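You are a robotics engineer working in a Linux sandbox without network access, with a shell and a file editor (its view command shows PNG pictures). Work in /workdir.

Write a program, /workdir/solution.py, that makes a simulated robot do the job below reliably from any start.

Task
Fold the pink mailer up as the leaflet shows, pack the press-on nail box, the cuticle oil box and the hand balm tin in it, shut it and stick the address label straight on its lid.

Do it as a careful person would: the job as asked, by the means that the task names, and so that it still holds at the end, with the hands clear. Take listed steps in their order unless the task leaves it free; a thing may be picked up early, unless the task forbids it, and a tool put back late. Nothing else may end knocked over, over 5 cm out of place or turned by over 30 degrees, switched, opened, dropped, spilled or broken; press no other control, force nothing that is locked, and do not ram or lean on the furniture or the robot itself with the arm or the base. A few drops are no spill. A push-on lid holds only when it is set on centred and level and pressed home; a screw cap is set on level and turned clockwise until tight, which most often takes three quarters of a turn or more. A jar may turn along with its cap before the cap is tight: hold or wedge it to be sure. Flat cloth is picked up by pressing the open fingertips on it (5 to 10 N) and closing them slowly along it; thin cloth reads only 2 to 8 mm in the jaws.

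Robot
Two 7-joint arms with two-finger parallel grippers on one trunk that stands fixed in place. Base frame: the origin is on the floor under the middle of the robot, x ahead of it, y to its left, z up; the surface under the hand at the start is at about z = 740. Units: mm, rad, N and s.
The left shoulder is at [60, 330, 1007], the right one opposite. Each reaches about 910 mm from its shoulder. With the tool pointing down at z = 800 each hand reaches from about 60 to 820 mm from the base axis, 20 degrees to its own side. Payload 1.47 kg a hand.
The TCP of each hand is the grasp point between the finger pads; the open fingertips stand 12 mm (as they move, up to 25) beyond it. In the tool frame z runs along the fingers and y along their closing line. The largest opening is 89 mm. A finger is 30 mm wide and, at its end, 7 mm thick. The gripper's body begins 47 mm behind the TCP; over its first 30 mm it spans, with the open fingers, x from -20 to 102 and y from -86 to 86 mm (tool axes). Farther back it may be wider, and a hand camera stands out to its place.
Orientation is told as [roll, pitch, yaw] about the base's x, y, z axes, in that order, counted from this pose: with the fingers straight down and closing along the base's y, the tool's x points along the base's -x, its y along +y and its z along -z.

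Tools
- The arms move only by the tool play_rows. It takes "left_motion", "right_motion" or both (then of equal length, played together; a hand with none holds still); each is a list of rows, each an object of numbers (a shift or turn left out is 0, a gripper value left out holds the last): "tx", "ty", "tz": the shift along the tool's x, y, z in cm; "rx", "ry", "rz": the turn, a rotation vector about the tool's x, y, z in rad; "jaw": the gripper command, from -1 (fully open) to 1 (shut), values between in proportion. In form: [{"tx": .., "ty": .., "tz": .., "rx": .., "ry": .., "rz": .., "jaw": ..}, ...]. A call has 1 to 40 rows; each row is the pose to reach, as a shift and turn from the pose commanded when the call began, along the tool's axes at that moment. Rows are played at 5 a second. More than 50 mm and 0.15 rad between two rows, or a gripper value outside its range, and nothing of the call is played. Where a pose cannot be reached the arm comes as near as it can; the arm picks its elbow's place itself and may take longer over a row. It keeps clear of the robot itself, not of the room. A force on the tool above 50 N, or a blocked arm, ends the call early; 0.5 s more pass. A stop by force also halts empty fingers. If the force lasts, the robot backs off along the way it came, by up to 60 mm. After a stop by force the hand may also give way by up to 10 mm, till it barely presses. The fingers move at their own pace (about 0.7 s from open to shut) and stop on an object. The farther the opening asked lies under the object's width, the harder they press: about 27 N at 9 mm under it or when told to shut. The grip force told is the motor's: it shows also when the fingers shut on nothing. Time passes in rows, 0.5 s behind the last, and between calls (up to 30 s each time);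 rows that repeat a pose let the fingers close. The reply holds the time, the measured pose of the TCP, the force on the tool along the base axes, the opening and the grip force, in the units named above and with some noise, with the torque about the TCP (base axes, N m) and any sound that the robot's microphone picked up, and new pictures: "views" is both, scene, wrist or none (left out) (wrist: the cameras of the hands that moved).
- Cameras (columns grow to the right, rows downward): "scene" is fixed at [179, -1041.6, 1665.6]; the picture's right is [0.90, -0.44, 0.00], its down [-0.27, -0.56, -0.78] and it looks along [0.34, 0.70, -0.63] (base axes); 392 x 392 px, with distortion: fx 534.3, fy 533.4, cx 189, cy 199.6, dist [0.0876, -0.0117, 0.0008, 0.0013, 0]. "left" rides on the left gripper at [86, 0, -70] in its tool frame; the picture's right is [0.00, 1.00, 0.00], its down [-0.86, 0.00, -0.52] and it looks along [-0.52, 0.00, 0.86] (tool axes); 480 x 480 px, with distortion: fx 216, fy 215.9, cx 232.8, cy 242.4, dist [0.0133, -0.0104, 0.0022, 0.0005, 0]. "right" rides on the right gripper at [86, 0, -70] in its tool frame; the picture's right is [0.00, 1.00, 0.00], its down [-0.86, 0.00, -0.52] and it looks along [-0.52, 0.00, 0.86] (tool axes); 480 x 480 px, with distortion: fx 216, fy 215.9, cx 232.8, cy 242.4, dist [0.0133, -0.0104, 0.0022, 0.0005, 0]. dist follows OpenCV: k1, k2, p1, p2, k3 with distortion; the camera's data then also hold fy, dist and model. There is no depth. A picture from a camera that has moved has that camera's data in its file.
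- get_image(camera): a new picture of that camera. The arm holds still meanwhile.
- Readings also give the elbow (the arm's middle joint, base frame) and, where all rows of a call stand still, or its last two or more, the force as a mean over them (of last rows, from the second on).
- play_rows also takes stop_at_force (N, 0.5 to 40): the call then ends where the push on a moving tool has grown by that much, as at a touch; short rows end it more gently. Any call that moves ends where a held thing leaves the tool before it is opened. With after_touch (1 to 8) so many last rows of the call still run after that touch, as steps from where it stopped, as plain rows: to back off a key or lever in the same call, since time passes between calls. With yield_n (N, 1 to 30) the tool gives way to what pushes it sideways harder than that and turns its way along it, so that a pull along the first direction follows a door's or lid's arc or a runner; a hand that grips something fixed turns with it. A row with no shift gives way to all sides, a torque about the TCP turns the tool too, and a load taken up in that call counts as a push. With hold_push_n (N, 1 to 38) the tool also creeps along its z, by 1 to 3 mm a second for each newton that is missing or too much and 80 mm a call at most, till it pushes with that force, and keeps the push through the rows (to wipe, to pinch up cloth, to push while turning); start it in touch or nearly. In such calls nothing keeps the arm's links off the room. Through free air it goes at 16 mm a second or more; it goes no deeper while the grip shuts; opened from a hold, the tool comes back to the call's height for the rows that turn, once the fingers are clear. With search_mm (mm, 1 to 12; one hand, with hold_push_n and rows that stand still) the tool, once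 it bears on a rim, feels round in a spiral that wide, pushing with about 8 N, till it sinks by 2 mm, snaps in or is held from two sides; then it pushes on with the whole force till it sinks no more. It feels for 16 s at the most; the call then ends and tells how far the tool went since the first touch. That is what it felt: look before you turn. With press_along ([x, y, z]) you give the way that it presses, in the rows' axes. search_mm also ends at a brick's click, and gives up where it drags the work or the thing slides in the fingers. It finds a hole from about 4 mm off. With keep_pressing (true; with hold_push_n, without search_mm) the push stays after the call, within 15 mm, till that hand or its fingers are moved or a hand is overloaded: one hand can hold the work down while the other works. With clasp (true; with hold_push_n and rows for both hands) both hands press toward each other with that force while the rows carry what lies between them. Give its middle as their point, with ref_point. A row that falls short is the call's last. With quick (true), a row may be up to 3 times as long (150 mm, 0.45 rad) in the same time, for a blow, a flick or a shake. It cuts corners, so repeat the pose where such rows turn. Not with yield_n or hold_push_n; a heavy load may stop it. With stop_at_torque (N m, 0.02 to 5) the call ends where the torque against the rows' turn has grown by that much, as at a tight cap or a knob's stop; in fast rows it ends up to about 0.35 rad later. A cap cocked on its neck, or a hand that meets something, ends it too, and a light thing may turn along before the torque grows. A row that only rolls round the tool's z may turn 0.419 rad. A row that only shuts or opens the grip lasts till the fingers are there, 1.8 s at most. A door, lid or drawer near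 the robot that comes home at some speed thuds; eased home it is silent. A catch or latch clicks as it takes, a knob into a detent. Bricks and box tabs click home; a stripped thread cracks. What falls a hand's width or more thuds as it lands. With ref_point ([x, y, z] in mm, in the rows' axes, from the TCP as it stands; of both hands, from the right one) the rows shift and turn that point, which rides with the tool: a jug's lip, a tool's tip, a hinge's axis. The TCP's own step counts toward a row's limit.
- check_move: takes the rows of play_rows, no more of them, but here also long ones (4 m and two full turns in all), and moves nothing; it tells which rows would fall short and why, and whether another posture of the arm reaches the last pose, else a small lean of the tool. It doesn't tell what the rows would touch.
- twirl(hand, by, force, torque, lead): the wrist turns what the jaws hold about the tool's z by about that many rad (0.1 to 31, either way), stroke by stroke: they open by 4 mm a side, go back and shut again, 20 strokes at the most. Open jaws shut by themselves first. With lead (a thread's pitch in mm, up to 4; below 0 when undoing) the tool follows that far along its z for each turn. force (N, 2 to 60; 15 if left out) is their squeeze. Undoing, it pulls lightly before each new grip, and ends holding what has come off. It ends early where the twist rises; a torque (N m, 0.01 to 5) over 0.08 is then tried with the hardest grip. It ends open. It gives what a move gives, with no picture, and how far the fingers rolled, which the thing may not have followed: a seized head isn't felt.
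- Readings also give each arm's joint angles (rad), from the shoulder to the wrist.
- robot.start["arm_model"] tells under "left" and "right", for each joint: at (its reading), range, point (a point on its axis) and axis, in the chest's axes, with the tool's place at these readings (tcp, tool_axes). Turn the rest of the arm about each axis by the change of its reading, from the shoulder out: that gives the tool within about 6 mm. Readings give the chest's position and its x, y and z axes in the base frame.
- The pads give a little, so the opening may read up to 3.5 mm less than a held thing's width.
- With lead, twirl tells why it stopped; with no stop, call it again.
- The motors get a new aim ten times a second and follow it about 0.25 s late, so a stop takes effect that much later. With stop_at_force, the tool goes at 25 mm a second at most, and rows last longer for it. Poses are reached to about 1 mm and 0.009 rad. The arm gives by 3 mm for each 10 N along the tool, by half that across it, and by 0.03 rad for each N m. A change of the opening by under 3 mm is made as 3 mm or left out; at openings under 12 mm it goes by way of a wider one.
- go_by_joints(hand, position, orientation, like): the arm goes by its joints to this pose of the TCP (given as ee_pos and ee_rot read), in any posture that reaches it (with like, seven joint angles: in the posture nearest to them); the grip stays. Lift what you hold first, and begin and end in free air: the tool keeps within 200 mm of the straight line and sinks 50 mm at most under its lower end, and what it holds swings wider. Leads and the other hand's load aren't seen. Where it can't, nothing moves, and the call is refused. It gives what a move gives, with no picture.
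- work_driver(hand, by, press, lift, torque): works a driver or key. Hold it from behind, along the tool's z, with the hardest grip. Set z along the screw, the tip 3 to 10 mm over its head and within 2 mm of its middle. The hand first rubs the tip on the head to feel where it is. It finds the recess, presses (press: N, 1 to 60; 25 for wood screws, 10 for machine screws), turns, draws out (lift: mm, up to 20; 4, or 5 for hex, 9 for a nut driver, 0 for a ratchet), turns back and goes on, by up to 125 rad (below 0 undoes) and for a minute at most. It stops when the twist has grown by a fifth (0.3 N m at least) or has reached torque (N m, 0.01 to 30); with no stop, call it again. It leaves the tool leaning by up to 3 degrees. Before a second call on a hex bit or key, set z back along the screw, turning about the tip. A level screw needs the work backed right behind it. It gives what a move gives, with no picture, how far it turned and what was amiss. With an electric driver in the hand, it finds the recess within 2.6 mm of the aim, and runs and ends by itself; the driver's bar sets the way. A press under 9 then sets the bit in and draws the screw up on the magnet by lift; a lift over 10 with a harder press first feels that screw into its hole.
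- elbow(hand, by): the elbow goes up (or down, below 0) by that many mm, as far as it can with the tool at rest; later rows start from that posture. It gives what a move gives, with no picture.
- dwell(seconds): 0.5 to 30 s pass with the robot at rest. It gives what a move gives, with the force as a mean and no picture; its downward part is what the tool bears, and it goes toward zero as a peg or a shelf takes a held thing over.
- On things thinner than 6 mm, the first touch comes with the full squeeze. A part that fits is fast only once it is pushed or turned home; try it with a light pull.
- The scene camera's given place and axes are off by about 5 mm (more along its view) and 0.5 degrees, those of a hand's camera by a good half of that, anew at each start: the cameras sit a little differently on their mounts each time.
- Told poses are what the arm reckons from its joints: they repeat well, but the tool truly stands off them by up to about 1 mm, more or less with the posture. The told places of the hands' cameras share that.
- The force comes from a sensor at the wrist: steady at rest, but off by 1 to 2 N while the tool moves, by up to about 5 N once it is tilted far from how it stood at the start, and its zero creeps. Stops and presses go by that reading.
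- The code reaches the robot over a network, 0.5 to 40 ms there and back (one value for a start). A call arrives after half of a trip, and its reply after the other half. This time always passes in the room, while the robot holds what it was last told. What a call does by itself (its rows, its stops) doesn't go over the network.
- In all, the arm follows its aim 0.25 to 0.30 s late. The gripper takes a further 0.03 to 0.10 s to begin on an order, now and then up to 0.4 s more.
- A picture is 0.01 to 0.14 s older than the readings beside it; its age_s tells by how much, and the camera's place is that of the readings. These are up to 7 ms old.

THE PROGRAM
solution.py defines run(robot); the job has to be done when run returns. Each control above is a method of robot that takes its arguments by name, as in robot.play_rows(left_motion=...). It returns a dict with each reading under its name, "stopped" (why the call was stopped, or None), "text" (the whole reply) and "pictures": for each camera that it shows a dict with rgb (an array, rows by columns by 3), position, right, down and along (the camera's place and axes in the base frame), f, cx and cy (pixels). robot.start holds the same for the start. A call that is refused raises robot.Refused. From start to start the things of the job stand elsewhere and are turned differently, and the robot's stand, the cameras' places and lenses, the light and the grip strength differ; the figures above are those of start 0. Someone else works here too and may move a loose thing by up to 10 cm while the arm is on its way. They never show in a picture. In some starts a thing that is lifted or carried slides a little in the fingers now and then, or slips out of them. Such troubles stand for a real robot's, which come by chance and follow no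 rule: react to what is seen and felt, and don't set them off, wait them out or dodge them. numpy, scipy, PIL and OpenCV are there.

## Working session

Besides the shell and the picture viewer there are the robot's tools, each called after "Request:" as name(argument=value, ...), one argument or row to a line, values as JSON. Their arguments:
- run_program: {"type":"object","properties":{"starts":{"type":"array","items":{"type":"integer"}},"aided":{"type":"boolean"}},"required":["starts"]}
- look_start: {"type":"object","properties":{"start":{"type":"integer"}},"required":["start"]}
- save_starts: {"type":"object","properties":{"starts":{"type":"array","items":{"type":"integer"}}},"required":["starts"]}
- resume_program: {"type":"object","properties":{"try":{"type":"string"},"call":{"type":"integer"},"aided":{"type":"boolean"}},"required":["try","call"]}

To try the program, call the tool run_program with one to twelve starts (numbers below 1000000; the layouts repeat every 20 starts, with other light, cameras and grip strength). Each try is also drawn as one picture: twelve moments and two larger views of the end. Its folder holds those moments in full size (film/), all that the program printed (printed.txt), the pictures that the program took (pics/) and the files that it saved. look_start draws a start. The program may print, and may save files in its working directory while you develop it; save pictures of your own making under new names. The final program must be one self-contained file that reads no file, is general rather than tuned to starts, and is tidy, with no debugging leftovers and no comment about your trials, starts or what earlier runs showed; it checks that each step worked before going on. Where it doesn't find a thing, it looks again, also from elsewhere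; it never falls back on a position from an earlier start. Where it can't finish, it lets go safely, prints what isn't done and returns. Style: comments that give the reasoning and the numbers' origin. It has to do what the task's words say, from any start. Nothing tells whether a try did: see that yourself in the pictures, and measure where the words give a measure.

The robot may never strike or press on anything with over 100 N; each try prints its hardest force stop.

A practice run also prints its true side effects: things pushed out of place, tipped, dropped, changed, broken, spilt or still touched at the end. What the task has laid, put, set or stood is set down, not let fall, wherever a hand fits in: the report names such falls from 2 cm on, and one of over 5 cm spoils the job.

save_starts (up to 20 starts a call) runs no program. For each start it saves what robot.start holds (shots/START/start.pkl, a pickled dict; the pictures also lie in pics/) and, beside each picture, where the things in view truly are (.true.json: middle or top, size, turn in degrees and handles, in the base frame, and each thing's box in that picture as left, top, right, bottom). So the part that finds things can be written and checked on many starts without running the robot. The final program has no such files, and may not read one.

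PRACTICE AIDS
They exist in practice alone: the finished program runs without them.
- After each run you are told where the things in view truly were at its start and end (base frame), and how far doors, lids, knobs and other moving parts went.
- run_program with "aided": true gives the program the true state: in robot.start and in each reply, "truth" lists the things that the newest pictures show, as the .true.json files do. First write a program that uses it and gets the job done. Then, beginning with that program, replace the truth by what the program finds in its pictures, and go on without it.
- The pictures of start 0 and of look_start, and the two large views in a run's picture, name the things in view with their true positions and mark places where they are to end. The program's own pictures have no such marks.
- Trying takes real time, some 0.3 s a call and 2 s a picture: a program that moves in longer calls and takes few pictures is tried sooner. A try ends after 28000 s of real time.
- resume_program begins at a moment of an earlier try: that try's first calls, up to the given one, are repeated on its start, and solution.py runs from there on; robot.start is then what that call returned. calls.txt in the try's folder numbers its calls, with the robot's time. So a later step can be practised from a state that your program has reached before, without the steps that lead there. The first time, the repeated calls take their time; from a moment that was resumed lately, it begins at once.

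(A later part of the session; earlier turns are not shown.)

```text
truly, parts that move: pink mailer left inner wall turns from 90 (shut) to 0 (open) degrees: 0 at the start, 0 to 100.2 on the way, 91.3 at the end; pink mailer left wall top turns from 90 (shut) to 0 (open) degrees: 0 at the start, 0 to 99.1 on the way, 88 at the end; pink mailer left outer wall turns from 90 (shut) to 0 (open) degrees: -0 at the start, -1.5 to 90.4 on the way, 89.5 at the end; pink mailer left back ear turns from 90 (shut) to 0 (open) degrees: 0 at the start, -0.2 to 90.1 on the way, 89.5 at the end; pink mailer right front ear turns from 90 (shut) to 0 (open) degrees: -0 at the start, -0 to 90.8 on the way, 89.5 at the end; pink mailer front wall turns from 90 (shut) to 0 (open) degrees: 0 at the start, -23.9 to 91.4 on the way, 89.3 at the end; pink mailer left front ear turns from 90 (shut) to 0 (open) degrees: -0 at the start, -0 to 90.1 on the way, 89.5 at the end; pink mailer left lid wing turns from 90 (shut) to 0 (open) degrees: 0 at the start, -0.5 to 172 on the way, 91 at the end

start 159: the program ran to its end; ended at 543 s after 299 calls; force stops 0; side effects: none; picture: runs/081_start159/film.png
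truly, at the start (base frame, mm): pink mailer middle [507.0, -167.0, 741.0], turned -57.0 degrees; press-on nail box middle [451.0, 178.0, 748.0], turned 115.0 degrees; pink mailer inside top [510.0, -165.0, 743.0], turned -57.0 degrees; cuticle oil box middle [555.0, 234.0, 750.0], turned 9.0 degrees; hand balm tin middle [639.0, 122.0, 749.0], turned -96.0 degrees; address label middle [482.0, -438.0, 815.0], turned -100.0 degrees; pink mailer left inner wall middle [401.0, -6.0, 741.0], turned to 0.0 degrees (shut 90.0, open 0.0); pink mailer left back ear middle [513.0, -18.0, 741.0], turned to 0.0 degrees (shut 90.0, open 0.0); pink mailer left wall top middle [419.0, -33.0, 741.0], turned to 0.0 degrees (shut 90.0, open 0.0); pink mailer front wall middle [433.0, -216.0, 741.0], turned to 0.0 degrees (shut 90.0, open 0.0); pink mailer left lid wing middle [595.0, 20.0, 741.0], turned to 0.0 degrees (shut 90.0, open 0.0); pink mailer left outer wall middle [437.0, -60.0, 741.0], turned to -0.0 degrees (shut 90.0, open 0.0); pink mailer left front ear middle [367.0, -114.0, 741.0], turned to -0.0 degrees (shut 90.0, open 0.0); pink mailer right front ear middle [500.0, -317.0, 741.0], turned to -0.0 degrees (shut 90.0, open 0.0); pink mailer right outer wall middle [577.0, -275.0, 741.0], turned to -0.0 degrees (shut 90.0, open 0.0); pink mailer right wall top middle [595.0, -302.0, 741.0], turned to 0.0 degrees (shut 90.0, open 0.0)
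truly, at the end (base frame, mm): pink mailer middle [408.0, -148.0, 741.0], turned -91.0 degrees; address label middle [410.0, -170.0, 801.0], turned -91.0 degrees; label feeder middle [533.0, -446.0, 777.0], turned -100.0 degrees; pink mailer right wall top middle [406.0, -243.0, 801.0], turned to 87.3 degrees (shut 90.0, open 0.0); pink mailer left wall top middle [409.0, -53.0, 801.0], turned to 84.6 degrees (shut 90.0, open 0.0); pink mailer right outer wall middle [406.0, -247.0, 771.0], turned to 89.5 degrees (shut 90.0, open 0.0); pink mailer left outer wall middle [409.0, -50.0, 771.0], turned to 89.6 degrees (shut 90.0, open 0.0); pink mailer right inner wall middle [406.0, -240.0, 772.0], turned to 92.0 degrees (shut 90.0, open 0.0); pink mailer left inner wall middle [409.0, -57.0, 772.0], turned to 94.7 degrees (shut 90.0, open 0.0); pink mailer left lid wing middle [410.0, -62.0, 776.0], turned to 90.9 degrees (shut 90.0, open 0.0); pink mailer lid middle [409.0, -148.0, 798.0], turned to 91.5 degrees (shut 90.0, open 0.0); pink mailer front wall middle [349.0, -147.0, 771.0], turned to 89.4 degrees (shut 90.0, open 0.0); pink mailer tuck flap middle [352.0, -147.0, 770.0], turned to 88.1 degrees (shut 90.0, open 0.0); pink mailer back wall middle [466.0, -149.0, 771.0], turned to 90.9 degrees (shut 90.0, open 0.0)
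truly, parts that move: pink mailer left inner wall turns from 90 (shut) to 0 (open) degrees: 0 at the start, 0 to 100.1 on the way, 94.7 at the end; pink mailer left back ear turns from 90 (shut) to 0 (open) degrees: 0 at the start, -0.2 to 90.1 on the way, 89.5 at the end; pink mailer left wall top turns from 90 (shut) to 0 (open) degrees: 0 at the start, 0 to 98.4 on the way, 84.6 at the end; pink mailer front wall turns from 90 (shut) to 0 (open) degrees: 0 at the start, -24.2 to 92 on the way, 89.4 at the end; pink mailer left lid wing turns from 90 (shut) to 0 (open) degrees: 0 at the start, -0.2 to 172 on the way, 90.9 at the end; pink mailer left outer wall turns from 90 (shut) to 0 (open) degrees: -0 at the start, -1.5 to 90.5 on the way, 89.6 at the end; pink mailer left front ear turns from 90 (shut) to 0 (open) degrees: -0 at the start, -0 to 90.1 on the way, 89.5 at the end; pink mailer right front ear turns from 90 (shut) to 0 (open) degrees: -0 at the start, -0 to 91.3 on the way, 89.5 at the end

start 144: the program ran to its end; ended at 628 s after 349 calls; force stops 0; side effects: none; picture: runs/081_start144/film.png
truly, at the start (base frame, mm): pink mailer middle [552.0, -115.0, 741.0], turned -78.0 degrees; press-on nail box middle [544.0, 143.0, 748.0], turned 173.0 degrees; pink mailer inside top [555.0, -114.0, 743.0], turned -78.0 degrees; cuticle oil box middle [630.0, 234.0, 750.0], turned -120.0 degrees; hand balm tin middle [706.0, 119.0, 749.0], turned -99.0 degrees; address label middle [558.0, -429.0, 815.0], turned -95.0 degrees; pink mailer front wall middle [465.0, -133.0, 741.0], turned to 0.0 degrees (shut 90.0, open 0.0); pink mailer right front ear middle [491.0, -251.0, 741.0], turned to -0.0 degrees (shut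 90.0, open 0.0); pink mailer right outer wall middle [578.0, -240.0, 741.0], turned to -0.0 degrees (shut 90.0, open 0.0); pink mailer left inner wall middle [512.0, 74.0, 741.0], turned to 0.0 degrees (shut 90.0, open 0.0); pink mailer left wall top middle [518.0, 43.0, 741.0], turned to 0.0 degrees (shut 90.0, open 0.0); pink mailer right wall top middle [585.0, -272.0, 741.0], turned to 0.0 degrees (shut 90.0, open 0.0); pink mailer left front ear middle [441.0, -14.0, 741.0], turned to -0.0 degrees (shut 90.0, open 0.0); pink mailer left outer wall middle [525.0, 11.0, 741.0], turned to -0.0 degrees (shut 90.0, open 0.0); pink mailer right inner wall middle [591.0, -304.0, 741.0], turned to 0.0 degrees (shut 90.0, open 0.0); pink mailer left back ear middle [612.0, 22.0, 741.0], turned to 0.0 degrees (shut 90.0, open 0.0)
truly, at the end (base frame, mm): pink mailer middle [448.0, -170.0, 741.0], turned -90.0 degrees; press-on nail box middle [453.0, -136.0, 751.0], turned 0.0 degrees; pink mailer inside top [452.0, -170.0, 743.0], turned -90.0 degrees; cuticle oil box middle [445.0, -53.0, 750.0], turned 180.0 degrees; hand balm tin middle [706.0, 119.0, 749.0], turned -99.0 degrees; address label middle [558.0, -429.0, 815.0], turned -95.0 degrees; pink mailer right lid wing middle [515.0, -279.0, 859.0], turned to -1.3 degrees (shut 90.0, open 0.0); pink mailer left lid wing middle [514.0, -62.0, 859.0], turned to 0.1 degrees (shut 90.0, open 0.0); pink mailer right wall top middle [448.0, -266.0, 801.0], turned to 87.5 degrees (shut 90.0, open 0.0); pink mailer left wall top middle [448.0, -75.0, 801.0], turned to 84.8 degrees (shut 90.0, open 0.0); label feeder middle [609.0, -434.0, 777.0], turned -95.0 degrees; pink mailer right outer wall middle [448.0, -269.0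, 771.0], turned to 89.5 degrees (shut 90.0, open 0.0); pink mailer left outer wall middle [448.0, -72.0, 771.0], turned to 89.5 degrees (shut 90.0, open 0.0); pink mailer left front ear middle [415.0, -75.0, 770.0], turned to 89.5 degrees (shut 90.0, open 0.0); pink mailer right inner wall middle [448.0, -262.0, 772.0], turned to 91.8 degrees (shut 90.0, open 0.0); pink mailer left inner wall middle [448.0, -79.0, 772.0], turned to 94.4 degrees (shut 90.0, open 0.0)
truly, parts that move: pink mailer front wall turns from 90 (shut) to 0 (open) degrees: 0 at the start, -23.2 to 92.3 on the way, 89.3 at the end; pink mailer right front ear turns from 90 (shut) to 0 (open) degrees: -0 at the start, -0 to 91.4 on the way, 89.5 at the end; pink mailer right outer wall turns from 90 (shut) to 0 (open) degrees: -0 at the start, -0 to 90.4 on the way, 89.5 at the end; pink mailer left inner wall turns from 90 (shut) to 0 (open) degrees: 0 at the start, 0 to 99.9 on the way, 94.4 at the end; pink mailer left wall top turns from 90 (shut) to 0 (open) degrees: 0 at the start, 0 to 98.2 on the way, 84.8 at the end; pink mailer right wall top turns from 90 (shut) to 0 (open) degrees: 0 at the start, 0 to 99.3 on the way, 87.5 at the end; pink mailer left front ear turns from 90 (shut) to 0 (open) degrees: -0 at the start, -0 to 90.1 on the way, 89.5 at the end; pink mailer left outer wall turns from 90 (shut) to 0 (open) degrees: -0 at the start, -2 to 90.5 on the way, 89.5 at the end
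Could not pack the goods: the cuticle oil box could not be packed.
Could not pack the goods: the cuticle oil box could not be packed.
Could not pack the goods: the cuticle oil box could not be packed.
Not done: pack the goods, fold the lid's flaps, shut the lid, lay the label on, press the label down.

start 148: the program ran to its end; ended at 551 s after 298 calls; force stops 0; side effects: none; picture: runs/081_start148/film.png
truly, at the start (base frame, mm): pink mailer middle [502.0, -87.0, 741.0], turned -93.0 degrees; press-on nail box middle [469.0, 211.0, 748.0], turned -91.0 degrees; pink mailer inside top [506.0, -87.0, 743.0], turned -93.0 degrees; cuticle oil box middle [577.0, 215.0, 750.0], turned -66.0 degrees; hand balm tin middle [638.0, 133.0, 749.0], turned -90.0 degrees; address label middle [537.0, -437.0, 815.0], turned -92.0 degrees; pink mailer left inner wall middle [512.0, 106.0, 741.0], turned to 0.0 degrees (shut 90.0, open 0.0); pink mailer left wall top middle [510.0, 74.0, 741.0], turned to 0.0 degrees (shut 90.0, open 0.0); pink mailer left front ear middle [421.0, 39.0, 741.0], turned to -0.0 degrees (shut 90.0, open 0.0); pink mailer left outer wall middle [509.0, 41.0, 741.0], turned to -0.0 degrees (shut 90.0, open 0.0); pink mailer left back ear middle [595.0, 30.0, 741.0], turned to 0.0 degrees (shut 90.0, open 0.0); pink mailer right front ear middle [409.0, -203.0, 741.0], turned to -0.0 degrees (shut 90.0, open 0.0); pink mailer right outer wall middle [496.0, -214.0, 741.0], turned to -0.0 degrees (shut 90.0, open 0.0); pink mailer right wall top middle [494.0, -247.0, 741.0], turned to 0.0 degrees (shut 90.0, open 0.0); pink mailer right inner wall middle [492.0, -279.0, 741.0], turned to 0.0 degrees (shut 90.0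, open 0.0); pink mailer front wall middle [414.0, -82.0, 741.0], turned to 0.0 degrees (shut 90.0, open 0.0)
truly, at the end (base frame, mm): pink mailer middle [454.0, -117.0, 741.0], turned -90.0 degrees; address label middle [454.0, -138.0, 800.0], turned -91.0 degrees; pink mailer right wall top middle [454.0, -212.0, 801.0], turned to 88.4 degrees (shut 90.0, open 0.0); pink mailer left wall top middle [455.0, -22.0, 801.0], turned to 86.5 degrees (shut 90.0, open 0.0); label feeder middle [588.0, -438.0, 777.0], turned -92.0 degrees; pink mailer right outer wall middle [454.0, -216.0, 771.0], turned to 89.5 degrees (shut 90.0, open 0.0); pink mailer left outer wall middle [455.0, -18.0, 771.0], turned to 89.5 degrees (shut 90.0, open 0.0); pink mailer right inner wall middle [454.0, -208.0, 772.0], turned to 90.9 degrees (shut 90.0, open 0.0); pink mailer left inner wall middle [455.0, -26.0, 772.0], turned to 92.8 degrees (shut 90.0, open 0.0); pink mailer left lid wing middle [455.0, -31.0, 776.0], turned to 92.7 degrees (shut 90.0, open 0.0); pink mailer right lid wing middle [454.0, -199.0, 777.0], turned to 103.2 degrees (shut 90.0, open 0.0); pink mailer lid middle [455.0, -117.0, 798.0], turned to 91.5 degrees (shut 90.0, open 0.0); pink mailer front wall middle [395.0, -117.0, 771.0], turned to 89.4 degrees (shut 90.0, open 0.0); pink mailer tuck flap middle [398.0, -117.0, 770.0], turned to 88.1 degrees (shut 90.0, open 0.0); pink mailer back wall middle [513.0, -117.0, 771.0], turned to 90.8 degrees (shut 90.0, open 0.0)
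truly, parts that move: pink mailer left inner wall turns from 90 (shut) to 0 (open) degrees: 0 at the start, 0 to 101 on the way, 92.8 at the end; pink mailer left wall top turns from 90 (shut) to 0 (open) degrees: 0 at the start, 0 to 98.3 on the way, 86.5 at the end; pink mailer left front ear turns from 90 (shut) to 0 (open) degrees: -0 at the start, -0 to 90.1 on the way, 89.5 at the end; pink mailer left outer wall turns from 90 (shut) to 0 (open) degrees: -0 at the start, -2.1 to 90.5 on the way, 89.5 at the end; pink mailer left back ear turns from 90 (shut) to 0 (open) degrees: 0 at the start, 0 to 90.1 on the way, 89.5 at the end; pink mailer right front ear turns from 90 (shut) to 0 (open) degrees: -0 at the start, -0 to 91.2 on the way, 89.5 at the end; pink mailer right outer wall turns from 90 (shut) to 0 (open) degrees: -0 at the start, -0 to 90.4 on the way, 89.5 at the end; pink mailer right wall top turns from 90 (shut) to 0 (open) degrees: 0 at the start, 0 to 99.4 on the way, 88.4 at the end

start 157: the program ran to its end; ended at 556 s after 295 calls; force stops 0; side effects: none; picture: runs/081_start157/film.png
truly, at the start (base frame, mm): pink mailer middle [560.0, 21.0, 741.0], turned -110.0 degrees; press-on nail box middle [499.0, 339.0, 748.0], turned 12.0 degrees; pink mailer inside top [563.0, 20.0, 743.0], turned -110.0 degrees; cuticle oil box middle [620.0, 318.0, 750.0], turned -110.0 degrees; hand balm tin middle [706.0, 291.0, 749.0], turned -79.0 degrees; address label middle [602.0, -306.0, 815.0], turned -78.0 degrees; pink mailer right inner wall middle [494.0, -161.0, 741.0], turned to 0.0 degrees (shut 90.0, open 0.0); pink mailer right wall top middle [505.0, -130.0, 741.0], turned to 0.0 degrees (shut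 90.0, open 0.0); pink mailer right outer wall middle [516.0, -100.0, 741.0], turned to -0.0 degrees (shut 90.0, open 0.0); pink mailer right front ear middle [437.0, -63.0, 741.0], turned to -0.0 degrees (shut 90.0, open 0.0); pink mailer right back ear middle [601.0, -123.0, 741.0], turned to 0.0 degrees (shut 90.0, open 0.0); label feeder middle [651.0, -295.0, 777.0], turned -78.0 degrees; pink mailer left inner wall middle [625.0, 203.0, 741.0], turned to 0.0 degrees (shut 90.0, open 0.0); pink mailer right lid wing middle [689.0, -141.0, 741.0], turned to 0.0 degrees (shut 90.0, open 0.0); pink mailer left front ear middle [519.0, 164.0, 741.0], turned to -0.0 degrees (shut 90.0, open 0.0); pink mailer left wall top middle [614.0, 172.0, 741.0], turned to 0.0 degrees (shut 90.0, open 0.0)
truly, at the end (base frame, mm): pink mailer middle [455.0, -61.0, 741.0], turned -89.0 degrees; address label middle [456.0, -83.0, 800.0], turned -89.0 degrees; pink mailer right wall top middle [456.0, -156.0, 801.0], turned to 87.8 degrees (shut 90.0, open 0.0); pink mailer left wall top middle [453.0, 34.0, 801.0], turned to 88.3 degrees (shut 90.0, open 0.0); pink mailer right outer wall middle [456.0, -160.0, 771.0], turned to 89.5 degrees (shut 90.0, open 0.0); pink mailer left outer wall middle [453.0, 37.0, 771.0], turned to 89.5 degrees (shut 90.0, open 0.0); pink mailer right inner wall middle [456.0, -153.0, 772.0], turned to 91.5 degrees (shut 90.0, open 0.0); pink mailer left lid wing middle [454.0, 25.0, 776.0], turned to 91.1 degrees (shut 90.0, open 0.0); pink mailer left inner wall middle [453.0, 30.0, 772.0], turned to 91.0 degrees (shut 90.0, open 0.0); pink mailer right lid wing middle [456.0, -143.0, 777.0], turned to 103.2 degrees (shut 90.0, open 0.0);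 label feeder middle [651.0, -295.0, 777.0], turned -78.0 degrees; pink mailer lid middle [455.0, -61.0, 798.0], turned to 91.4 degrees (shut 90.0, open 0.0); pink mailer front wall middle [395.0, -62.0, 771.0], turned to 89.4 degrees (shut 90.0, open 0.0); pink mailer tuck flap middle [398.0, -62.0, 770.0], turned to 88.1 degrees (shut 90.0, open 0.0); pink mailer back wall middle [513.0, -60.0, 771.0], turned to 90.9 degrees (shut 90.0, open 0.0)
truly, parts that move: pink mailer right inner wall turns from 90 (shut) to 0 (open) degrees: 0 at the start, 0 to 100.4 on the way, 91.5 at the end; pink mailer right wall top turns from 90 (shut) to 0 (open) degrees: 0 at the start, 0 to 99.3 on the way, 87.8 at the end; pink mailer right outer wall turns from 90 (shut) to 0 (open) degrees: -0 at the start, -0 to 90.5 on the way, 89.5 at the end; pink mailer right front ear turns from 90 (shut) to 0 (open) degrees: -0 at the start, -0 to 91.3 on the way, 89.5 at the end; pink mailer right back ear turns from 90 (shut) to 0 (open) degrees: 0 at the start, -0.2 to 90.9 on the way, 89.5 at the end; pink mailer left inner wall turns from 90 (shut) to 0 (open) degrees: 0 at the start, 0 to 101 on the way, 91 at the end; pink mailer right lid wing turns from 90 (shut) to 0 (open) degrees: 0 at the start, -1.7 to 172 on the way, 103.2 at the end; pink mailer left front ear turns from 90 (shut) to 0 (open) degrees: -0 at the start, -0 to 90.1 on the way, 89.5 at the end

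start 142: the program ran to its end; ended at 567 s after 305 calls; force stops 1, the hardest at 50 N; side effects: none; picture: runs/081_start142/film.png
truly, at the start (base frame, mm): pink mailer middle [489.0, -63.0, 741.0], turned -96.0 degrees; press-on nail box middle [468.0, 258.0, 748.0], turned -52.0 degrees; pink mailer inside top [493.0, -63.0, 743.0], turned -96.0 degrees; cuticle oil box middle [557.0, 268.0, 750.0], turned -105.0 degrees; hand balm tin middle [640.0, 169.0, 749.0], turned -104.0 degrees; address label middle [481.0, -393.0, 815.0], turned -83.0 degrees; label feeder middle [531.0, -387.0, 777.0], turned -83.0 degrees; pink mailer right back ear middle [564.0, -192.0, 741.0], turned to 0.0 degrees (shut 90.0, open 0.0); pink mailer right lid wing middle [654.0, -189.0, 741.0], turned to 0.0 degrees (shut 90.0, open 0.0); pink mailer right inner wall middle [470.0, -255.0, 741.0], turned to 0.0 degrees (shut 90.0, open 0.0); pink mailer right wall top middle [473.0, -223.0, 741.0], turned to 0.0 degrees (shut 90.0, open 0.0); pink mailer right outer wall middle [477.0, -190.0, 741.0], turned to -0.0 degrees (shut 90.0, open 0.0); pink mailer left inner wall middle [509.0, 130.0, 741.0], turned to 0.0 degrees (shut 90.0, open 0.0); pink mailer left wall top middle [506.0, 97.0, 741.0], turned to 0.0 degrees (shut 90.0, open 0.0); pink mailer left front ear middle [415.0, 67.0, 741.0], turned to -0.0 degrees (shut 90.0, open 0.0); pink mailer left outer wall middle [502.0, 65.0, 741.0], turned to -0.0 degrees (shut 90.0, open 0.0)
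truly, at the end (base frame, mm): pink mailer middle [405.0, -78.0, 741.0], turned -90.0 degrees; address label middle [406.0, -98.0, 800.0], turned -91.0 degrees; label feeder middle [531.0, -387.0, 777.0], turned -83.0 degrees; pink mailer right wall top middle [404.0, -173.0, 801.0], turned to 87.6 degrees (shut 90.0, open 0.0); pink mailer left wall top middle [405.0, 18.0, 801.0], turned to 86.6 degrees (shut 90.0, open 0.0); pink mailer right outer wall middle [404.0, -176.0, 771.0], turned to 89.5 degrees (shut 90.0, open 0.0); pink mailer left outer wall middle [405.0, 21.0, 771.0], turned to 89.5 degrees (shut 90.0, open 0.0); pink mailer right inner wall middle [404.0, -169.0, 772.0], turned to 91.7 degrees (shut 90.0, open 0.0); pink mailer left inner wall middle [405.0, 14.0, 772.0], turned to 92.7 degrees (shut 90.0, open 0.0); pink mailer left lid wing middle [406.0, 9.0, 776.0], turned to 92.0 degrees (shut 90.0, open 0.0); pink mailer right lid wing middle [404.0, -160.0, 777.0], turned to 103.2 degrees (shut 90.0, open 0.0); pink mailer lid middle [405.0, -78.0, 798.0], turned to 91.5 degrees (shut 90.0, open 0.0); pink mailer front wall middle [345.0, -77.0, 771.0], turned to 89.4 degrees (shut 90.0, open 0.0); pink mailer tuck flap middle [348.0, -77.0, 770.0], turned to 88.1 degrees (shut 90.0, open 0.0); pink mailer back wall middle [463.0, -78.0, 771.0], turned to 90.8 degrees (shut 90.0, open 0.0)
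truly, parts that move: pink mailer right back ear turns from 90 (shut) to 0 (open) degrees: 0 at the start, 0 to 90.5 on the way, 89.5 at the end; pink mailer right lid wing turns from 90 (shut) to 0 (open) degrees: 0 at the start, -1.6 to 172 on the way, 103.2 at the end; pink mailer right inner wall turns from 90 (shut) to 0 (open) degrees: 0 at the start, 0 to 100.5 on the way, 91.7 at the end; pink mailer right wall top turns from 90 (shut) to 0 (open) degrees: 0 at the start, 0 to 99.3 on the way, 87.6 at the end; pink mailer right outer wall turns from 90 (shut) to 0 (open) degrees: -0 at the start, -0 to 90.4 on the way, 89.5 at the end; pink mailer left inner wall turns from 90 (shut) to 0 (open) degrees: 0 at the start, 0 to 100.8 on the way, 92.7 at the end; pink mailer left wall top turns from 90 (shut) to 0 (open) degrees: 0 at the start, 0 to 98.3 on the way, 86.6 at the end; pink mailer left front ear turns from 90 (shut) to 0 (open) degrees: -0 at the start, -0 to 90.1 on the way, 89.5 at the end
Could not raise the front wall: a move was stopped: stopped in row 27 (right hand): the force on the tool passed its limit at 50 N (the readings are from after the stop); the commanded pose is now the measured one.

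start 146: the program ran to its end; ended at 550 s after 303 calls; force stops 0; side effects: none; picture: runs/081_start146/film.png
truly, at the start (base frame, mm): pink mailer middle [550.0, -32.0, 741.0], turned -98.0 degrees; press-on nail box middle [516.0, 259.0, 748.0], turned -20.0 degrees; pink mailer inside top [554.0, -33.0, 743.0], turned -98.0 degrees; cuticle oil box middle [600.0, 323.0, 750.0], turned -97.0 degrees; hand balm tin middle [698.0, 213.0, 749.0], turned -101.0 degrees; address label middle [538.0, -340.0, 815.0], turned -96.0 degrees; pink mailer right front ear middle [447.0, -141.0, 741.0], turned to -0.0 degrees (shut 90.0, open 0.0); pink mailer right wall top middle [528.0, -192.0, 741.0], turned to 0.0 degrees (shut 90.0, open 0.0); pink mailer right outer wall middle [533.0, -159.0, 741.0], turned to -0.0 degrees (shut 90.0, open 0.0); pink mailer right inner wall middle [524.0, -224.0, 741.0], turned to 0.0 degrees (shut 90.0, open 0.0); pink mailer front wall middle [462.0, -21.0, 741.0], turned to 0.0 degrees (shut 90.0, open 0.0); pink mailer right back ear middle [620.0, -164.0, 741.0], turned to 0.0 degrees (shut 90.0, open 0.0); pink mailer left inner wall middle [575.0, 159.0, 741.0], turned to 0.0 degrees (shut 90.0, open 0.0); label feeder middle [589.0, -345.0, 777.0], turned -96.0 degrees; pink mailer left wall top middle [571.0, 127.0, 741.0], turned to 0.0 degrees (shut 90.0, open 0.0); pink mailer left front ear middle [479.0, 99.0, 741.0], turned to -0.0 degrees (shut 90.0, open 0.0)
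truly, at the end (base frame, mm): pink mailer middle [455.0, -70.0, 741.0], turned -90.0 degrees; address label middle [457.0, -91.0, 800.0], turned -90.0 degrees; label feeder middle [589.0, -345.0, 777.0], turned -96.0 degrees; pink mailer right wall top middle [456.0, -165.0, 801.0], turned to 88.8 degrees (shut 90.0, open 0.0); pink mailer left wall top middle [454.0, 26.0, 801.0], turned to 85.5 degrees (shut 90.0, open 0.0); pink mailer right outer wall middle [456.0, -168.0, 771.0], turned to 89.5 degrees (shut 90.0, open 0.0); pink mailer left outer wall middle [454.0, 29.0, 771.0], turned to 89.5 degrees (shut 90.0, open 0.0); pink mailer right inner wall middle [456.0, -161.0, 772.0], turned to 90.5 degrees (shut 90.0, open 0.0); pink mailer right lid wing middle [456.0, -152.0, 777.0], turned to 103.2 degrees (shut 90.0, open 0.0); pink mailer left inner wall middle [454.0, 22.0, 772.0], turned to 93.8 degrees (shut 90.0, open 0.0); pink mailer left lid wing middle [454.0, 17.0, 776.0], turned to 92.0 degrees (shut 90.0, open 0.0); pink mailer lid middle [455.0, -70.0, 798.0], turned to 91.4 degrees (shut 90.0, open 0.0); pink mailer front wall middle [395.0, -70.0, 771.0], turned to 89.4 degrees (shut 90.0, open 0.0); pink mailer tuck flap middle [399.0, -70.0, 770.0], turned to 88.1 degrees (shut 90.0, open 0.0); pink mailer back wall middle [513.0, -69.0, 771.0], turned to 90.9 degrees (shut 90.0, open 0.0)
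truly, parts that move: pink mailer right front ear turns from 90 (shut) to 0 (open) degrees: -0 at the start, -0 to 91.4 on the way, 89.5 at the end; pink mailer right wall top turns from 90 (shut) to 0 (open) degrees: 0 at the start, 0 to 99 on the way, 88.8 at the end; pink mailer right outer wall turns from 90 (shut) to 0 (open) degrees: -0 at the start, -0 to 90.4 on the way, 89.5 at the end; pink mailer right inner wall turns from 90 (shut) to 0 (open) degrees: 0 at the start, 0 to 100.5 on the way, 90.5 at the end; pink mailer front wall turns from 90 (shut) to 0 (open) degrees: 0 at the start, -22.4 to 91.4 on the way, 89.4 at the end; pink mailer right back ear turns from 90 (shut) to 0 (open) degrees: 0 at the start, 0 to 91.1 on the way, 89.5 at the end; pink mailer left inner wall turns from 90 (shut) to 0 (open) degrees: 0 at the start, 0 to 100.6 on the way, 93.8 at the end; pink mailer left wall top turns from 90 (shut) to 0 (open) degrees: 0 at the start, 0 to 98.4 on the way, 85.5 at the end

start 149: the program ran to its end; ended at 544 s after 298 calls; force stops 0; side effects: none; picture: runs/081_start149/film.png
truly, at the start (base frame, mm): pink mailer middle [556.0, -98.0, 741.0], turned -97.0 degrees; press-on nail box middle [508.0, 201.0, 748.0], turned 47.0 degrees; pink mailer inside top [560.0, -98.0, 743.0], turned -97.0 degrees; cuticle oil box middle [608.0, 197.0, 750.0], turned -104.0 degrees; hand balm tin middle [686.0, 189.0, 749.0], turned -95.0 degrees; address label middle [527.0, -396.0, 815.0], turned -91.0 degrees; pink mailer right front ear middle [454.0, -206.0, 741.0], turned to -0.0 degrees (shut 90.0, open 0.0); pink mailer right wall top middle [536.0, -257.0, 741.0], turned to 0.0 degrees (shut 90.0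, open 0.0); pink mailer right outer wall middle [540.0, -224.0, 741.0], turned to -0.0 degrees (shut 90.0, open 0.0); pink mailer right inner wall middle [531.0, -289.0, 741.0], turned to 0.0 degrees (shut 90.0, open 0.0); pink mailer left inner wall middle [581.0, 94.0, 741.0], turned to 0.0 degrees (shut 90.0, open 0.0); label feeder middle [578.0, -397.0, 777.0], turned -91.0 degrees; pink mailer front wall middle [469.0, -86.0, 741.0], turned to 0.0 degrees (shut 90.0, open 0.0); pink mailer left wall top middle [577.0, 62.0, 741.0], turned to 0.0 degrees (shut 90.0, open 0.0); pink mailer left front ear middle [486.0, 34.0, 741.0], turned to -0.0 degrees (shut 90.0, open 0.0); pink mailer right back ear middle [627.0, -229.0, 741.0], turned to 0.0 degrees (shut 90.0, open 0.0)
truly, at the end (base frame, mm): pink mailer middle [451.0, -131.0, 741.0], turned -88.0 degrees; address label middle [452.0, -153.0, 800.0], turned -89.0 degrees; label feeder middle [578.0, -397.0, 777.0], turned -91.0 degrees; pink mailer right wall top middle [454.0, -226.0, 801.0], turned to 87.9 degrees (shut 90.0, open 0.0); pink mailer left wall top middle [447.0, -36.0, 801.0], turned to 87.4 degrees (shut 90.0, open 0.0); pink mailer right outer wall middle [454.0, -229.0, 771.0], turned to 89.5 degrees (shut 90.0, open 0.0); pink mailer right inner wall middle [454.0, -222.0, 772.0], turned to 91.4 degrees (shut 90.0, open 0.0); pink mailer left outer wall middle [447.0, -33.0, 771.0], turned to 89.5 degrees (shut 90.0, open 0.0); pink mailer right lid wing middle [454.0, -213.0, 777.0], turned to 103.2 degrees (shut 90.0, open 0.0); pink mailer left inner wall middle [447.0, -40.0, 772.0], turned to 91.9 degrees (shut 90.0, open 0.0); pink mailer left lid wing middle [448.0, -45.0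, 776.0], turned to 93.2 degrees (shut 90.0, open 0.0); pink mailer lid middle [452.0, -131.0, 798.0], turned to 91.5 degrees (shut 90.0, open 0.0); pink mailer front wall middle [392.0, -133.0, 771.0], turned to 89.4 degrees (shut 90.0, open 0.0); pink mailer tuck flap middle [395.0, -133.0, 770.0], turned to 88.1 degrees (shut 90.0, open 0.0); pink mailer back wall middle [509.0, -129.0, 771.0], turned to 90.8 degrees (shut 90.0, open 0.0)
truly, parts that move: pink mailer right front ear turns from 90 (shut) to 0 (open) degrees: -0 at the start, -0 to 91 on the way, 89.5 at the end; pink mailer right wall top turns from 90 (shut) to 0 (open) degrees: 0 at the start, 0 to 99 on the way, 87.9 at the end; pink mailer right outer wall turns from 90 (shut) to 0 (open) degrees: -0 at the start, -0 to 90.4 on the way, 89.5 at the end; pink mailer right inner wall turns from 90 (shut) to 0 (open) degrees: 0 at the start, 0 to 100.5 on the way, 91.4 at the end; pink mailer left inner wall turns from 90 (shut) to 0 (open) degrees: 0 at the start, 0 to 100.1 on the way, 91.9 at the end; pink mailer front wall turns from 90 (shut) to 0 (open) degrees: 0 at the start, -23 to 91.1 on the way, 89.4 at the end; pink mailer left wall top turns from 90 (shut) to 0 (open) degrees: 0 at the start, 0 to 99.1 on the way, 87.4 at the end; pink mailer left front ear turns from 90 (shut) to 0 (open) degrees: -0 at the start, -0 to 90.1 on the way, 89.5 at the end

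start 152: the program ran to its end; ended at 553 s after 299 calls; force stops 0; side effects: none; picture: runs/081_start152/film.png
truly, at the start (base frame, mm): pink mailer middle [487.0, -73.0, 741.0], turned -73.0 degrees; press-on nail box middle [515.0, 199.0, 748.0], turned -177.0 degrees; pink mailer inside top [490.0, -72.0, 743.0], turned -73.0 degrees; cuticle oil box middle [571.0, 279.0, 750.0], turned -37.0 degrees; hand balm tin middle [663.0, 185.0, 749.0], turned -95.0 degrees; address label middle [524.0, -391.0, 815.0], turned -86.0 degrees; pink mailer left inner wall middle [429.0, 111.0, 741.0], turned to 0.0 degrees (shut 90.0, open 0.0); pink mailer left wall top middle [438.0, 80.0, 741.0], turned to 0.0 degrees (shut 90.0, open 0.0); pink mailer left back ear middle [534.0, 68.0, 741.0], turned to 0.0 degrees (shut 90.0, open 0.0); pink mailer left outer wall middle [448.0, 49.0, 741.0], turned to -0.0 degrees (shut 90.0, open 0.0); pink mailer right front ear middle [440.0, -215.0, 741.0], turned to -0.0 degrees (shut 90.0, open 0.0); pink mailer left lid wing middle [623.0, 83.0, 741.0], turned to 0.0 degrees (shut 90.0, open 0.0); pink mailer front wall middle [402.0, -100.0, 741.0], turned to 0.0 degrees (shut 90.0, open 0.0); pink mailer right outer wall middle [525.0, -196.0, 741.0], turned to -0.0 degrees (shut 90.0, open 0.0); pink mailer right wall top middle [535.0, -227.0, 741.0], turned to 0.0 degrees (shut 90.0, open 0.0); pink mailer left front ear middle [367.0, 16.0, 741.0], turned to -0.0 degrees (shut 90.0, open 0.0)
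truly, at the end (base frame, mm): pink mailer middle [458.0, -120.0, 741.0], turned -90.0 degrees; address label middle [460.0, -142.0, 800.0], turned -91.0 degrees; label feeder middle [575.0, -388.0, 777.0], turned -86.0 degrees; pink mailer right wall top middle [459.0, -215.0, 801.0], turned to 87.4 degrees (shut 90.0, open 0.0); pink mailer left wall top middle [458.0, -25.0, 801.0], turned to 85.1 degrees (shut 90.0, open 0.0); pink mailer right outer wall middle [459.0, -218.0, 771.0], turned to 89.5 degrees (shut 90.0, open 0.0); pink mailer left outer wall middle [458.0, -21.0, 771.0], turned to 89.5 degrees (shut 90.0, open 0.0); pink mailer right inner wall middle [459.0, -211.0, 772.0], turned to 91.9 degrees (shut 90.0, open 0.0); pink mailer left inner wall middle [458.0, -28.0, 772.0], turned to 94.2 degrees (shut 90.0, open 0.0); pink mailer left lid wing middle [458.0, -33.0, 776.0], turned to 91.6 degrees (shut 90.0, open 0.0); pink mailer right lid wing middle [459.0, -202.0, 777.0], turned to 103.2 degrees (shut 90.0, open 0.0); pink mailer lid middle [459.0, -120.0, 798.0], turned to 91.4 degrees (shut 90.0, open 0.0); pink mailer front wall middle [399.0, -120.0, 771.0], turned to 89.4 degrees (shut 90.0, open 0.0); pink mailer tuck flap middle [402.0, -120.0, 770.0], turned to 88.1 degrees (shut 90.0, open 0.0); pink mailer back wall middle [517.0, -120.0, 771.0], turned to 90.9 degrees (shut 90.0, open 0.0)
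truly, parts that move: pink mailer left inner wall turns from 90 (shut) to 0 (open) degrees: 0 at the start, 0 to 100.6 on the way, 94.2 at the end; pink mailer left wall top turns from 90 (shut) to 0 (open) degrees: 0 at the start, 0 to 98.1 on the way, 85.1 at the end; pink mailer left back ear turns from 90 (shut) to 0 (open) degrees: 0 at the start, -0.3 to 90.1 on the way, 89.5 at the end; pink mailer left outer wall turns from 90 (shut) to 0 (open) degrees: -0 at the start, -2.2 to 90.5 on the way, 89.5 at the end; pink mailer right front ear turns from 90 (shut) to 0 (open) degrees: -0 at the start, -0 to 91.2 on the way, 89.5 at the end; pink mailer left lid wing turns from 90 (shut) to 0 (open) degrees: 0 at the start, -0.6 to 172 on the way, 91.6 at the end; pink mailer front wall turns from 90 (shut) to 0 (open) degrees: 0 at the start, -22.1 to 92.5 on the way, 89.4 at the end; pink mailer right outer wall turns from 90 (shut) to 0 (open) degrees: -0 at the start, -0 to 90.4 on the way, 89.5 at the end

start 155: the program ran to its end; ended at 563 s after 295 calls; force stops 0; side effects: none; picture: runs/081_start155/film.png
truly, at the start (base frame, mm): pink mailer middle [562.0, -9.0, 741.0], turned -59.0 degrees; press-on nail box middle [519.0, 304.0, 748.0], turned 7.0 degrees; pink mailer inside top [565.0, -7.0, 743.0], turned -59.0 degrees; cuticle oil box middle [632.0, 285.0, 750.0], turned -88.0 degrees; hand balm tin middle [695.0, 259.0, 749.0], turned -85.0 degrees; address label middle [556.0, -308.0, 815.0], turned -80.0 degrees; pink mailer left inner wall middle [462.0, 157.0, 741.0], turned to 0.0 degrees (shut 90.0, open 0.0); pink mailer left wall top middle [479.0, 129.0, 741.0], turned to 0.0 degrees (shut 90.0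, open 0.0); pink mailer left back ear middle [574.0, 140.0, 741.0], turned to 0.0 degrees (shut 90.0, open 0.0); pink mailer left outer wall middle [496.0, 101.0, 741.0], turned to -0.0 degrees (shut 90.0, open 0.0); pink mailer left lid wing middle [657.0, 176.0, 741.0], turned to 0.0 degrees (shut 90.0, open 0.0); pink mailer left front ear middle [424.0, 50.0, 741.0], turned to -0.0 degrees (shut 90.0, open 0.0); pink mailer front wall middle [486.0, -54.0, 741.0], turned to 0.0 degrees (shut 90.0, open 0.0); pink mailer right front ear middle [550.0, -157.0, 741.0], turned to -0.0 degrees (shut 90.0, open 0.0); pink mailer back wall middle [638.0, 37.0, 741.0], turned to -0.0 degrees (shut 90.0, open 0.0); pink mailer right outer wall middle [628.0, -118.0, 741.0], turned to -0.0 degrees (shut 90.0, open 0.0)
truly, at the end (base frame, mm): pink mailer middle [448.0, -46.0, 741.0], turned -89.0 degrees; address label middle [448.0, -66.0, 800.0], turned -90.0 degrees; pink mailer right wall top middle [449.0, -141.0, 801.0], turned to 86.1 degrees (shut 90.0, open 0.0); pink mailer left wall top middle [447.0, 49.0, 801.0], turned to 85.1 degrees (shut 90.0, open 0.0); label feeder middle [606.0, -299.0, 777.0], turned -80.0 degrees; pink mailer right outer wall middle [449.0, -144.0, 771.0], turned to 89.5 degrees (shut 90.0, open 0.0); pink mailer left outer wall middle [447.0, 53.0, 771.0], turned to 89.5 degrees (shut 90.0, open 0.0); pink mailer right inner wall middle [449.0, -137.0, 772.0], turned to 93.2 degrees (shut 90.0, open 0.0); pink mailer left inner wall middle [447.0, 45.0, 772.0], turned to 94.2 degrees (shut 90.0, open 0.0); pink mailer left lid wing middle [447.0, 40.0, 776.0], turned to 91.6 degrees (shut 90.0, open 0.0); pink mailer lid middle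 [448.0, -46.0, 798.0], turned to 91.4 degrees (shut 90.0, open 0.0); pink mailer front wall middle [388.0, -47.0, 771.0], turned to 89.4 degrees (shut 90.0, open 0.0); pink mailer tuck flap middle [392.0, -46.0, 770.0], turned to 88.1 degrees (shut 90.0, open 0.0); pink mailer back wall middle [506.0, -45.0, 771.0], turned to 90.9 degrees (shut 90.0, open 0.0)
truly, parts that move: pink mailer left inner wall turns from 90 (shut) to 0 (open) degrees: 0 at the start, 0 to 100.4 on the way, 94.2 at the end; pink mailer left wall top turns from 90 (shut) to 0 (open) degrees: 0 at the start, 0 to 98.3 on the way, 85.1 at the end; pink mailer left back ear turns from 90 (shut) to 0 (open) degrees: 0 at the start, -0.3 to 90.1 on the way, 89.5 at the end; pink mailer left outer wall turns from 90 (shut) to 0 (open) degrees: -0 at the start, -1.8 to 90.4 on the way, 89.5 at the end; pink mailer left lid wing turns from 90 (shut) to 0 (open) degrees: 0 at the start, -1.4 to 172 on the way, 91.6 at the end; pink mailer left front ear turns from 90 (shut) to 0 (open) degrees: -0 at the start, -0 to 90.1 on the way, 89.5 at the end; pink mailer front wall turns from 90 (shut) to 0 (open) degrees: 0 at the start, -21.6 to 92.2 on the way, 89.4 at the end; pink mailer right front ear turns from 90 (shut) to 0 (open) degrees: -0 at the start, -0 to 90.8 on the way, 89.5 at the end
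```

View /workdir/runs/081_start144/film.png

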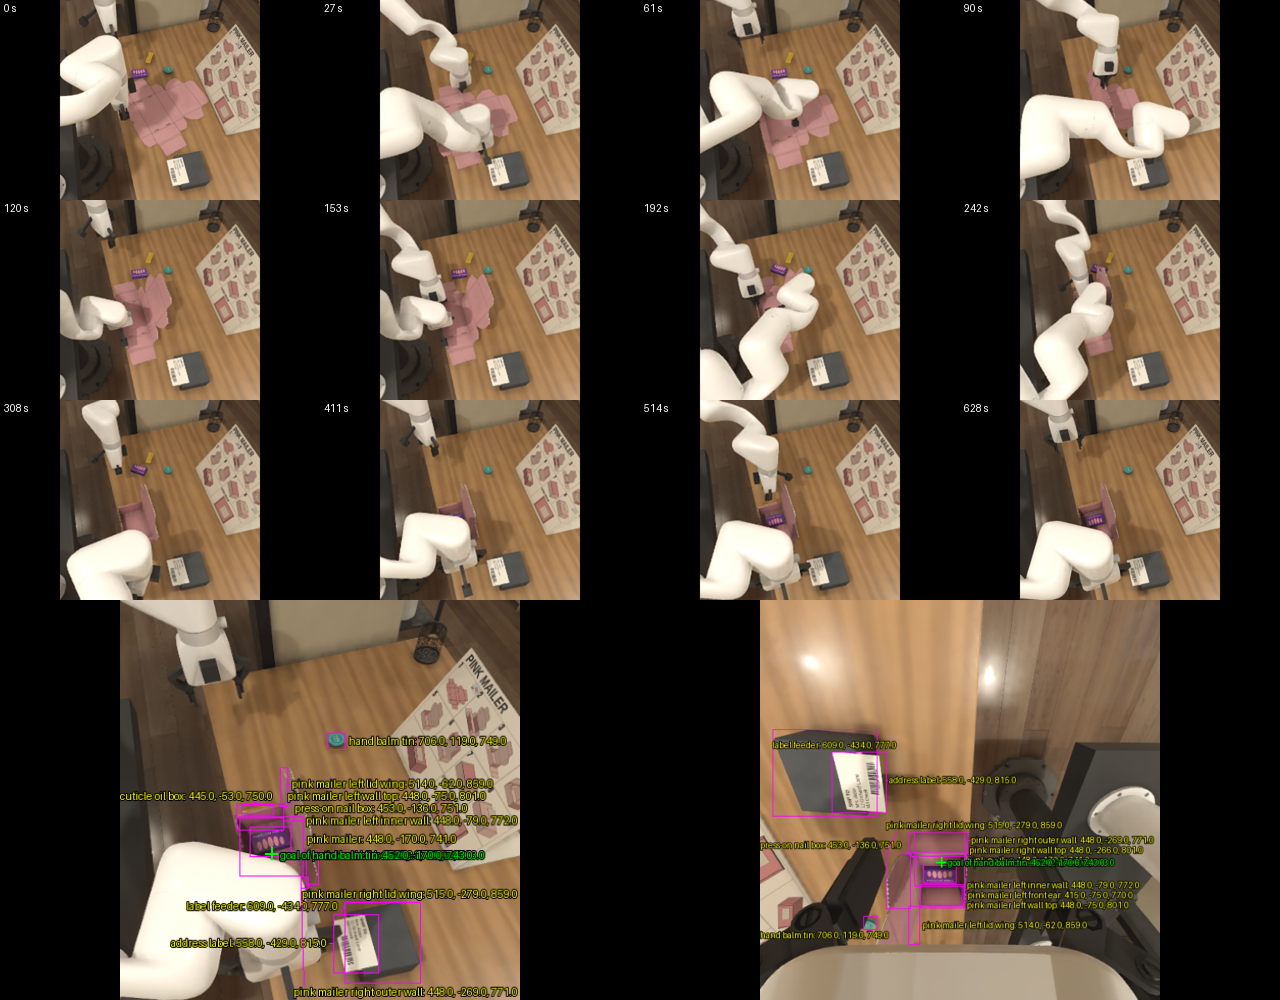

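```bash
cd /workdir && cp -r src src_081 && cat src/f_pack.py && cat runs/081_start144/printed.txt | head -20; wc -l runs/081_start144/calls.txt
```

```text
# ---------------------------------------------------------------- packing
# The goods end side by side from u = -73 to 66, 10 mm clear of where the lid's wings come down. For
# each: u and v where it is lowered, and the hand's turn, which keeps it off the walls and the lid.

PLACES = {NAILS: (-34, 2, 0), OIL: (25, 4, 0), TIN: (41, 0, 55)}
LEANING = rot(Y, -8) @ DOWN                      # leans the hand away from the standing lid
TIP_HEIGHT = 5.0                                 # fingertips above a thing's underside
TRAY_HEIGHT = 62.0


def place_tray(bench):
    """Slide the tray to where it stays, with room for the left hand to pick and for the right hand
    to lie level with the label, and let go of it."""
    take_side(bench, RIGHT)
    goal = bench.roomiest([(-100, 100, -60, 60)], tray_xs(bench), (450, -60),
                          tall=[(0, 400, -70, 20), (0, 190, -100, 90)], low=[(-270, 100, -130, 130)])
    bench.slide(RIGHT, goal)
    bench.arms.grip(RIGHT, 30, rows=4)
    bench.arms.move(RIGHT, bench.arms.at[RIGHT].raised(85))
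    bench.holder = None
    bench.inspect(RIGHT, 270, {"back": 2, "lid": 4}, out=235)


def grasp(bench, good):
    """The grasp across the thing, of the possible turns the one that keeps the fingers clearest of
    its neighbours and the camera off the lid, and otherwise needs the least turning later."""
    model, box = bench.things[good], bench.box
    others = np.vstack([block.border(there) for block, there in bench.things.items() if block is not good])

    def pose(yaw):
        return tips_at(frame_of(model).point(0, 0, TIP_HEIGHT), rot(Z, yaw) @ LEANING, good.width)

    def cost(yaw):
        p, R, _ = pose(yaw)
        beside = np.abs((others - p) @ R)[:, :2] - (15, good.width / 2 + 20)
        u, v, _ = box.R.T @ (p + R @ vec(86, 0, -70) - box.origin)
        to_lid = np.hypot(max(abs(u) - 135, 0), v - 61)
        return yaw + 100 * max(5 - beside.max(1).min(), 0) + 100 * max(45 - to_lid, 0)

    yaws = np.arange(30, 330, 10) if good.round else np.arange((model["yaw"] - 25) % 180 + 25, 330, 180)
    return pose(min(yaws, key=cost))


def locate(bench, good):
    """Find the thing again from straight above. If it has been moved, look wider from higher up."""
    for height, span in ((110, 40), (260, 200), (330, 350)):
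        above = grasp(bench, good).raised(height).opened(min(good.width + 30, OPEN))
        bench.arms.fly({LEFT: bench.arms.eased(LEFT, above)})
        before = frame_of(bench.things[good]).origin
        if bench.find(good, bench.look(LEFT), span):
            return height == 110 and np.linalg.norm(frame_of(bench.things[good]).origin - before) < 15
    raise Trouble(f"the {good.name} was not found")


def pick(bench, good):
    """Take the thing off the table, and tell if that worked."""
    arms = bench.arms
    if not locate(bench, good):
        return False
    pose = grasp(bench, good).opened(good.width + 14)
    arms.fly({LEFT: pose.raised(good.height + 8)})
    if not arms.move(LEFT, pose, stop_at_force=5):
        # 4 mm under its width is about the lightest grip that these jaws have.
        if abs(arms.grip(LEFT, good.width - 4) - good.width) < 3.6:
            return True
        arms.grip(LEFT, good.width + 14)
    arms.move(LEFT, arms.at[LEFT].raised(60))
    return False


def put_in(bench, good):
    """Carry the thing low over the table and round the lid, lift it over the side wall and set it
    down by touch."""
    arms = bench.arms
    u, v, turn = PLACES[good]

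    def at(u, v, w, turn=turn):
        R = rot(Z, 90 + turn) @ LEANING
        return bench.box(tips_at((u, v, w + TIP_HEIGHT), R, good.width)).opened(None)

    arms.carrying = LEFT
    lifted = arms.at[LEFT].raised(30)
    arms.move(LEFT, lifted, lifted.shifted(bench.box.way(min(-260 - bench.box.local(lifted).p[0], 0), 0, 0)))
    arms.fly({LEFT: at(-260, -10, 30, max(turn, 30))})
    bench.see_mailer([RIGHT])
    over = TRAY_HEIGHT + 20
    arms.move(LEFT, at(-175, -5, over), at(u, v - 4, over), at(u, v, 35))
    if arms.reading(LEFT, "finger_force") < 4:
        raise Slipped()
    arms.move(LEFT, at(u, v, -2), stop_at_force=3)
    arms.carrying = None
    arms.grip(LEFT, good.width + 6, rows=4)
    arms.move(LEFT, arms.at[LEFT].shifted(bench.box.way(0, -5, 85)))


def close_up(bench):
    """Push the two boxes together to the left: the fingers' room between them is needed for the tin."""
    def at(u, w):
        return bench.box(against(vec(u - MID, 0, w), X, aim((0.3, 0.14, -1), -Y)))

    start, end = PLACES[OIL][0] + OIL.width / 2 + 6, NAILS.width + OIL.width - 73
    bench.arms.move(LEFT, *[at(start, 90)] * 3, at(start, 10))
    bench.arms.move(LEFT, at(end, 10), at(end + 5, 10), step=5)
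    bench.arms.move(LEFT, at(end + 5, 100))


def packed(bench, good, view):
    """Is the thing's colour seen in the tray? Print and glare take over half of it, and pale the rest."""
    u, v = np.mgrid[-88:89, -56:57].reshape(2, -1)
    points = np.c_[u, v, np.full(len(u), CARD + good.height)] @ bench.box.R.T + bench.box.origin
    pale = good.colour._replace(saturation=good.colour.saturation / 2)
    inside = sample(view.mask(pale), view.project(points)[None])[0] > 0.5
    if inside.sum() < good.length * good.width / 8:
        return False
    bench.things[good].update(zip("xy", points[inside].mean(0)))
    return True


def pack_goods(bench):
    arms, angles = bench.arms, {"back": 2, "lid": 4}
    view = bench.inspect(LEFT, 25, angles)[0]
    for good in GOODS:
        attempts = 0
        while not packed(bench, good, view):
            attempts += 1
            if attempts > 7:
                raise Trouble(f"the {good.name} could not be packed")
            if arms.at[LEFT].p[2] > bench.box.origin[2] + 200:
                bench.hover(LEFT, 25)
            if not pick(bench, good):
                continue
            try:
                put_in(bench, good)
                if good is OIL:
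                    close_up(bench)
            except Slipped:
                arms.carrying = None
                bench.things[good].update(zip("xy", arms.at[LEFT].p))
                arms.move(LEFT, arms.at[LEFT].raised(90))
            view = bench.inspect(LEFT, 25, angles)[0]
Could not pack the goods: the cuticle oil box could not be packed.
Could not pack the goods: the cuticle oil box could not be packed.
Could not pack the goods: the cuticle oil box could not be packed.
Not done: pack the goods, fold the lid's flaps, shut the lid, lay the label on, press the label down.
349 runs/081_start144/calls.txt
```

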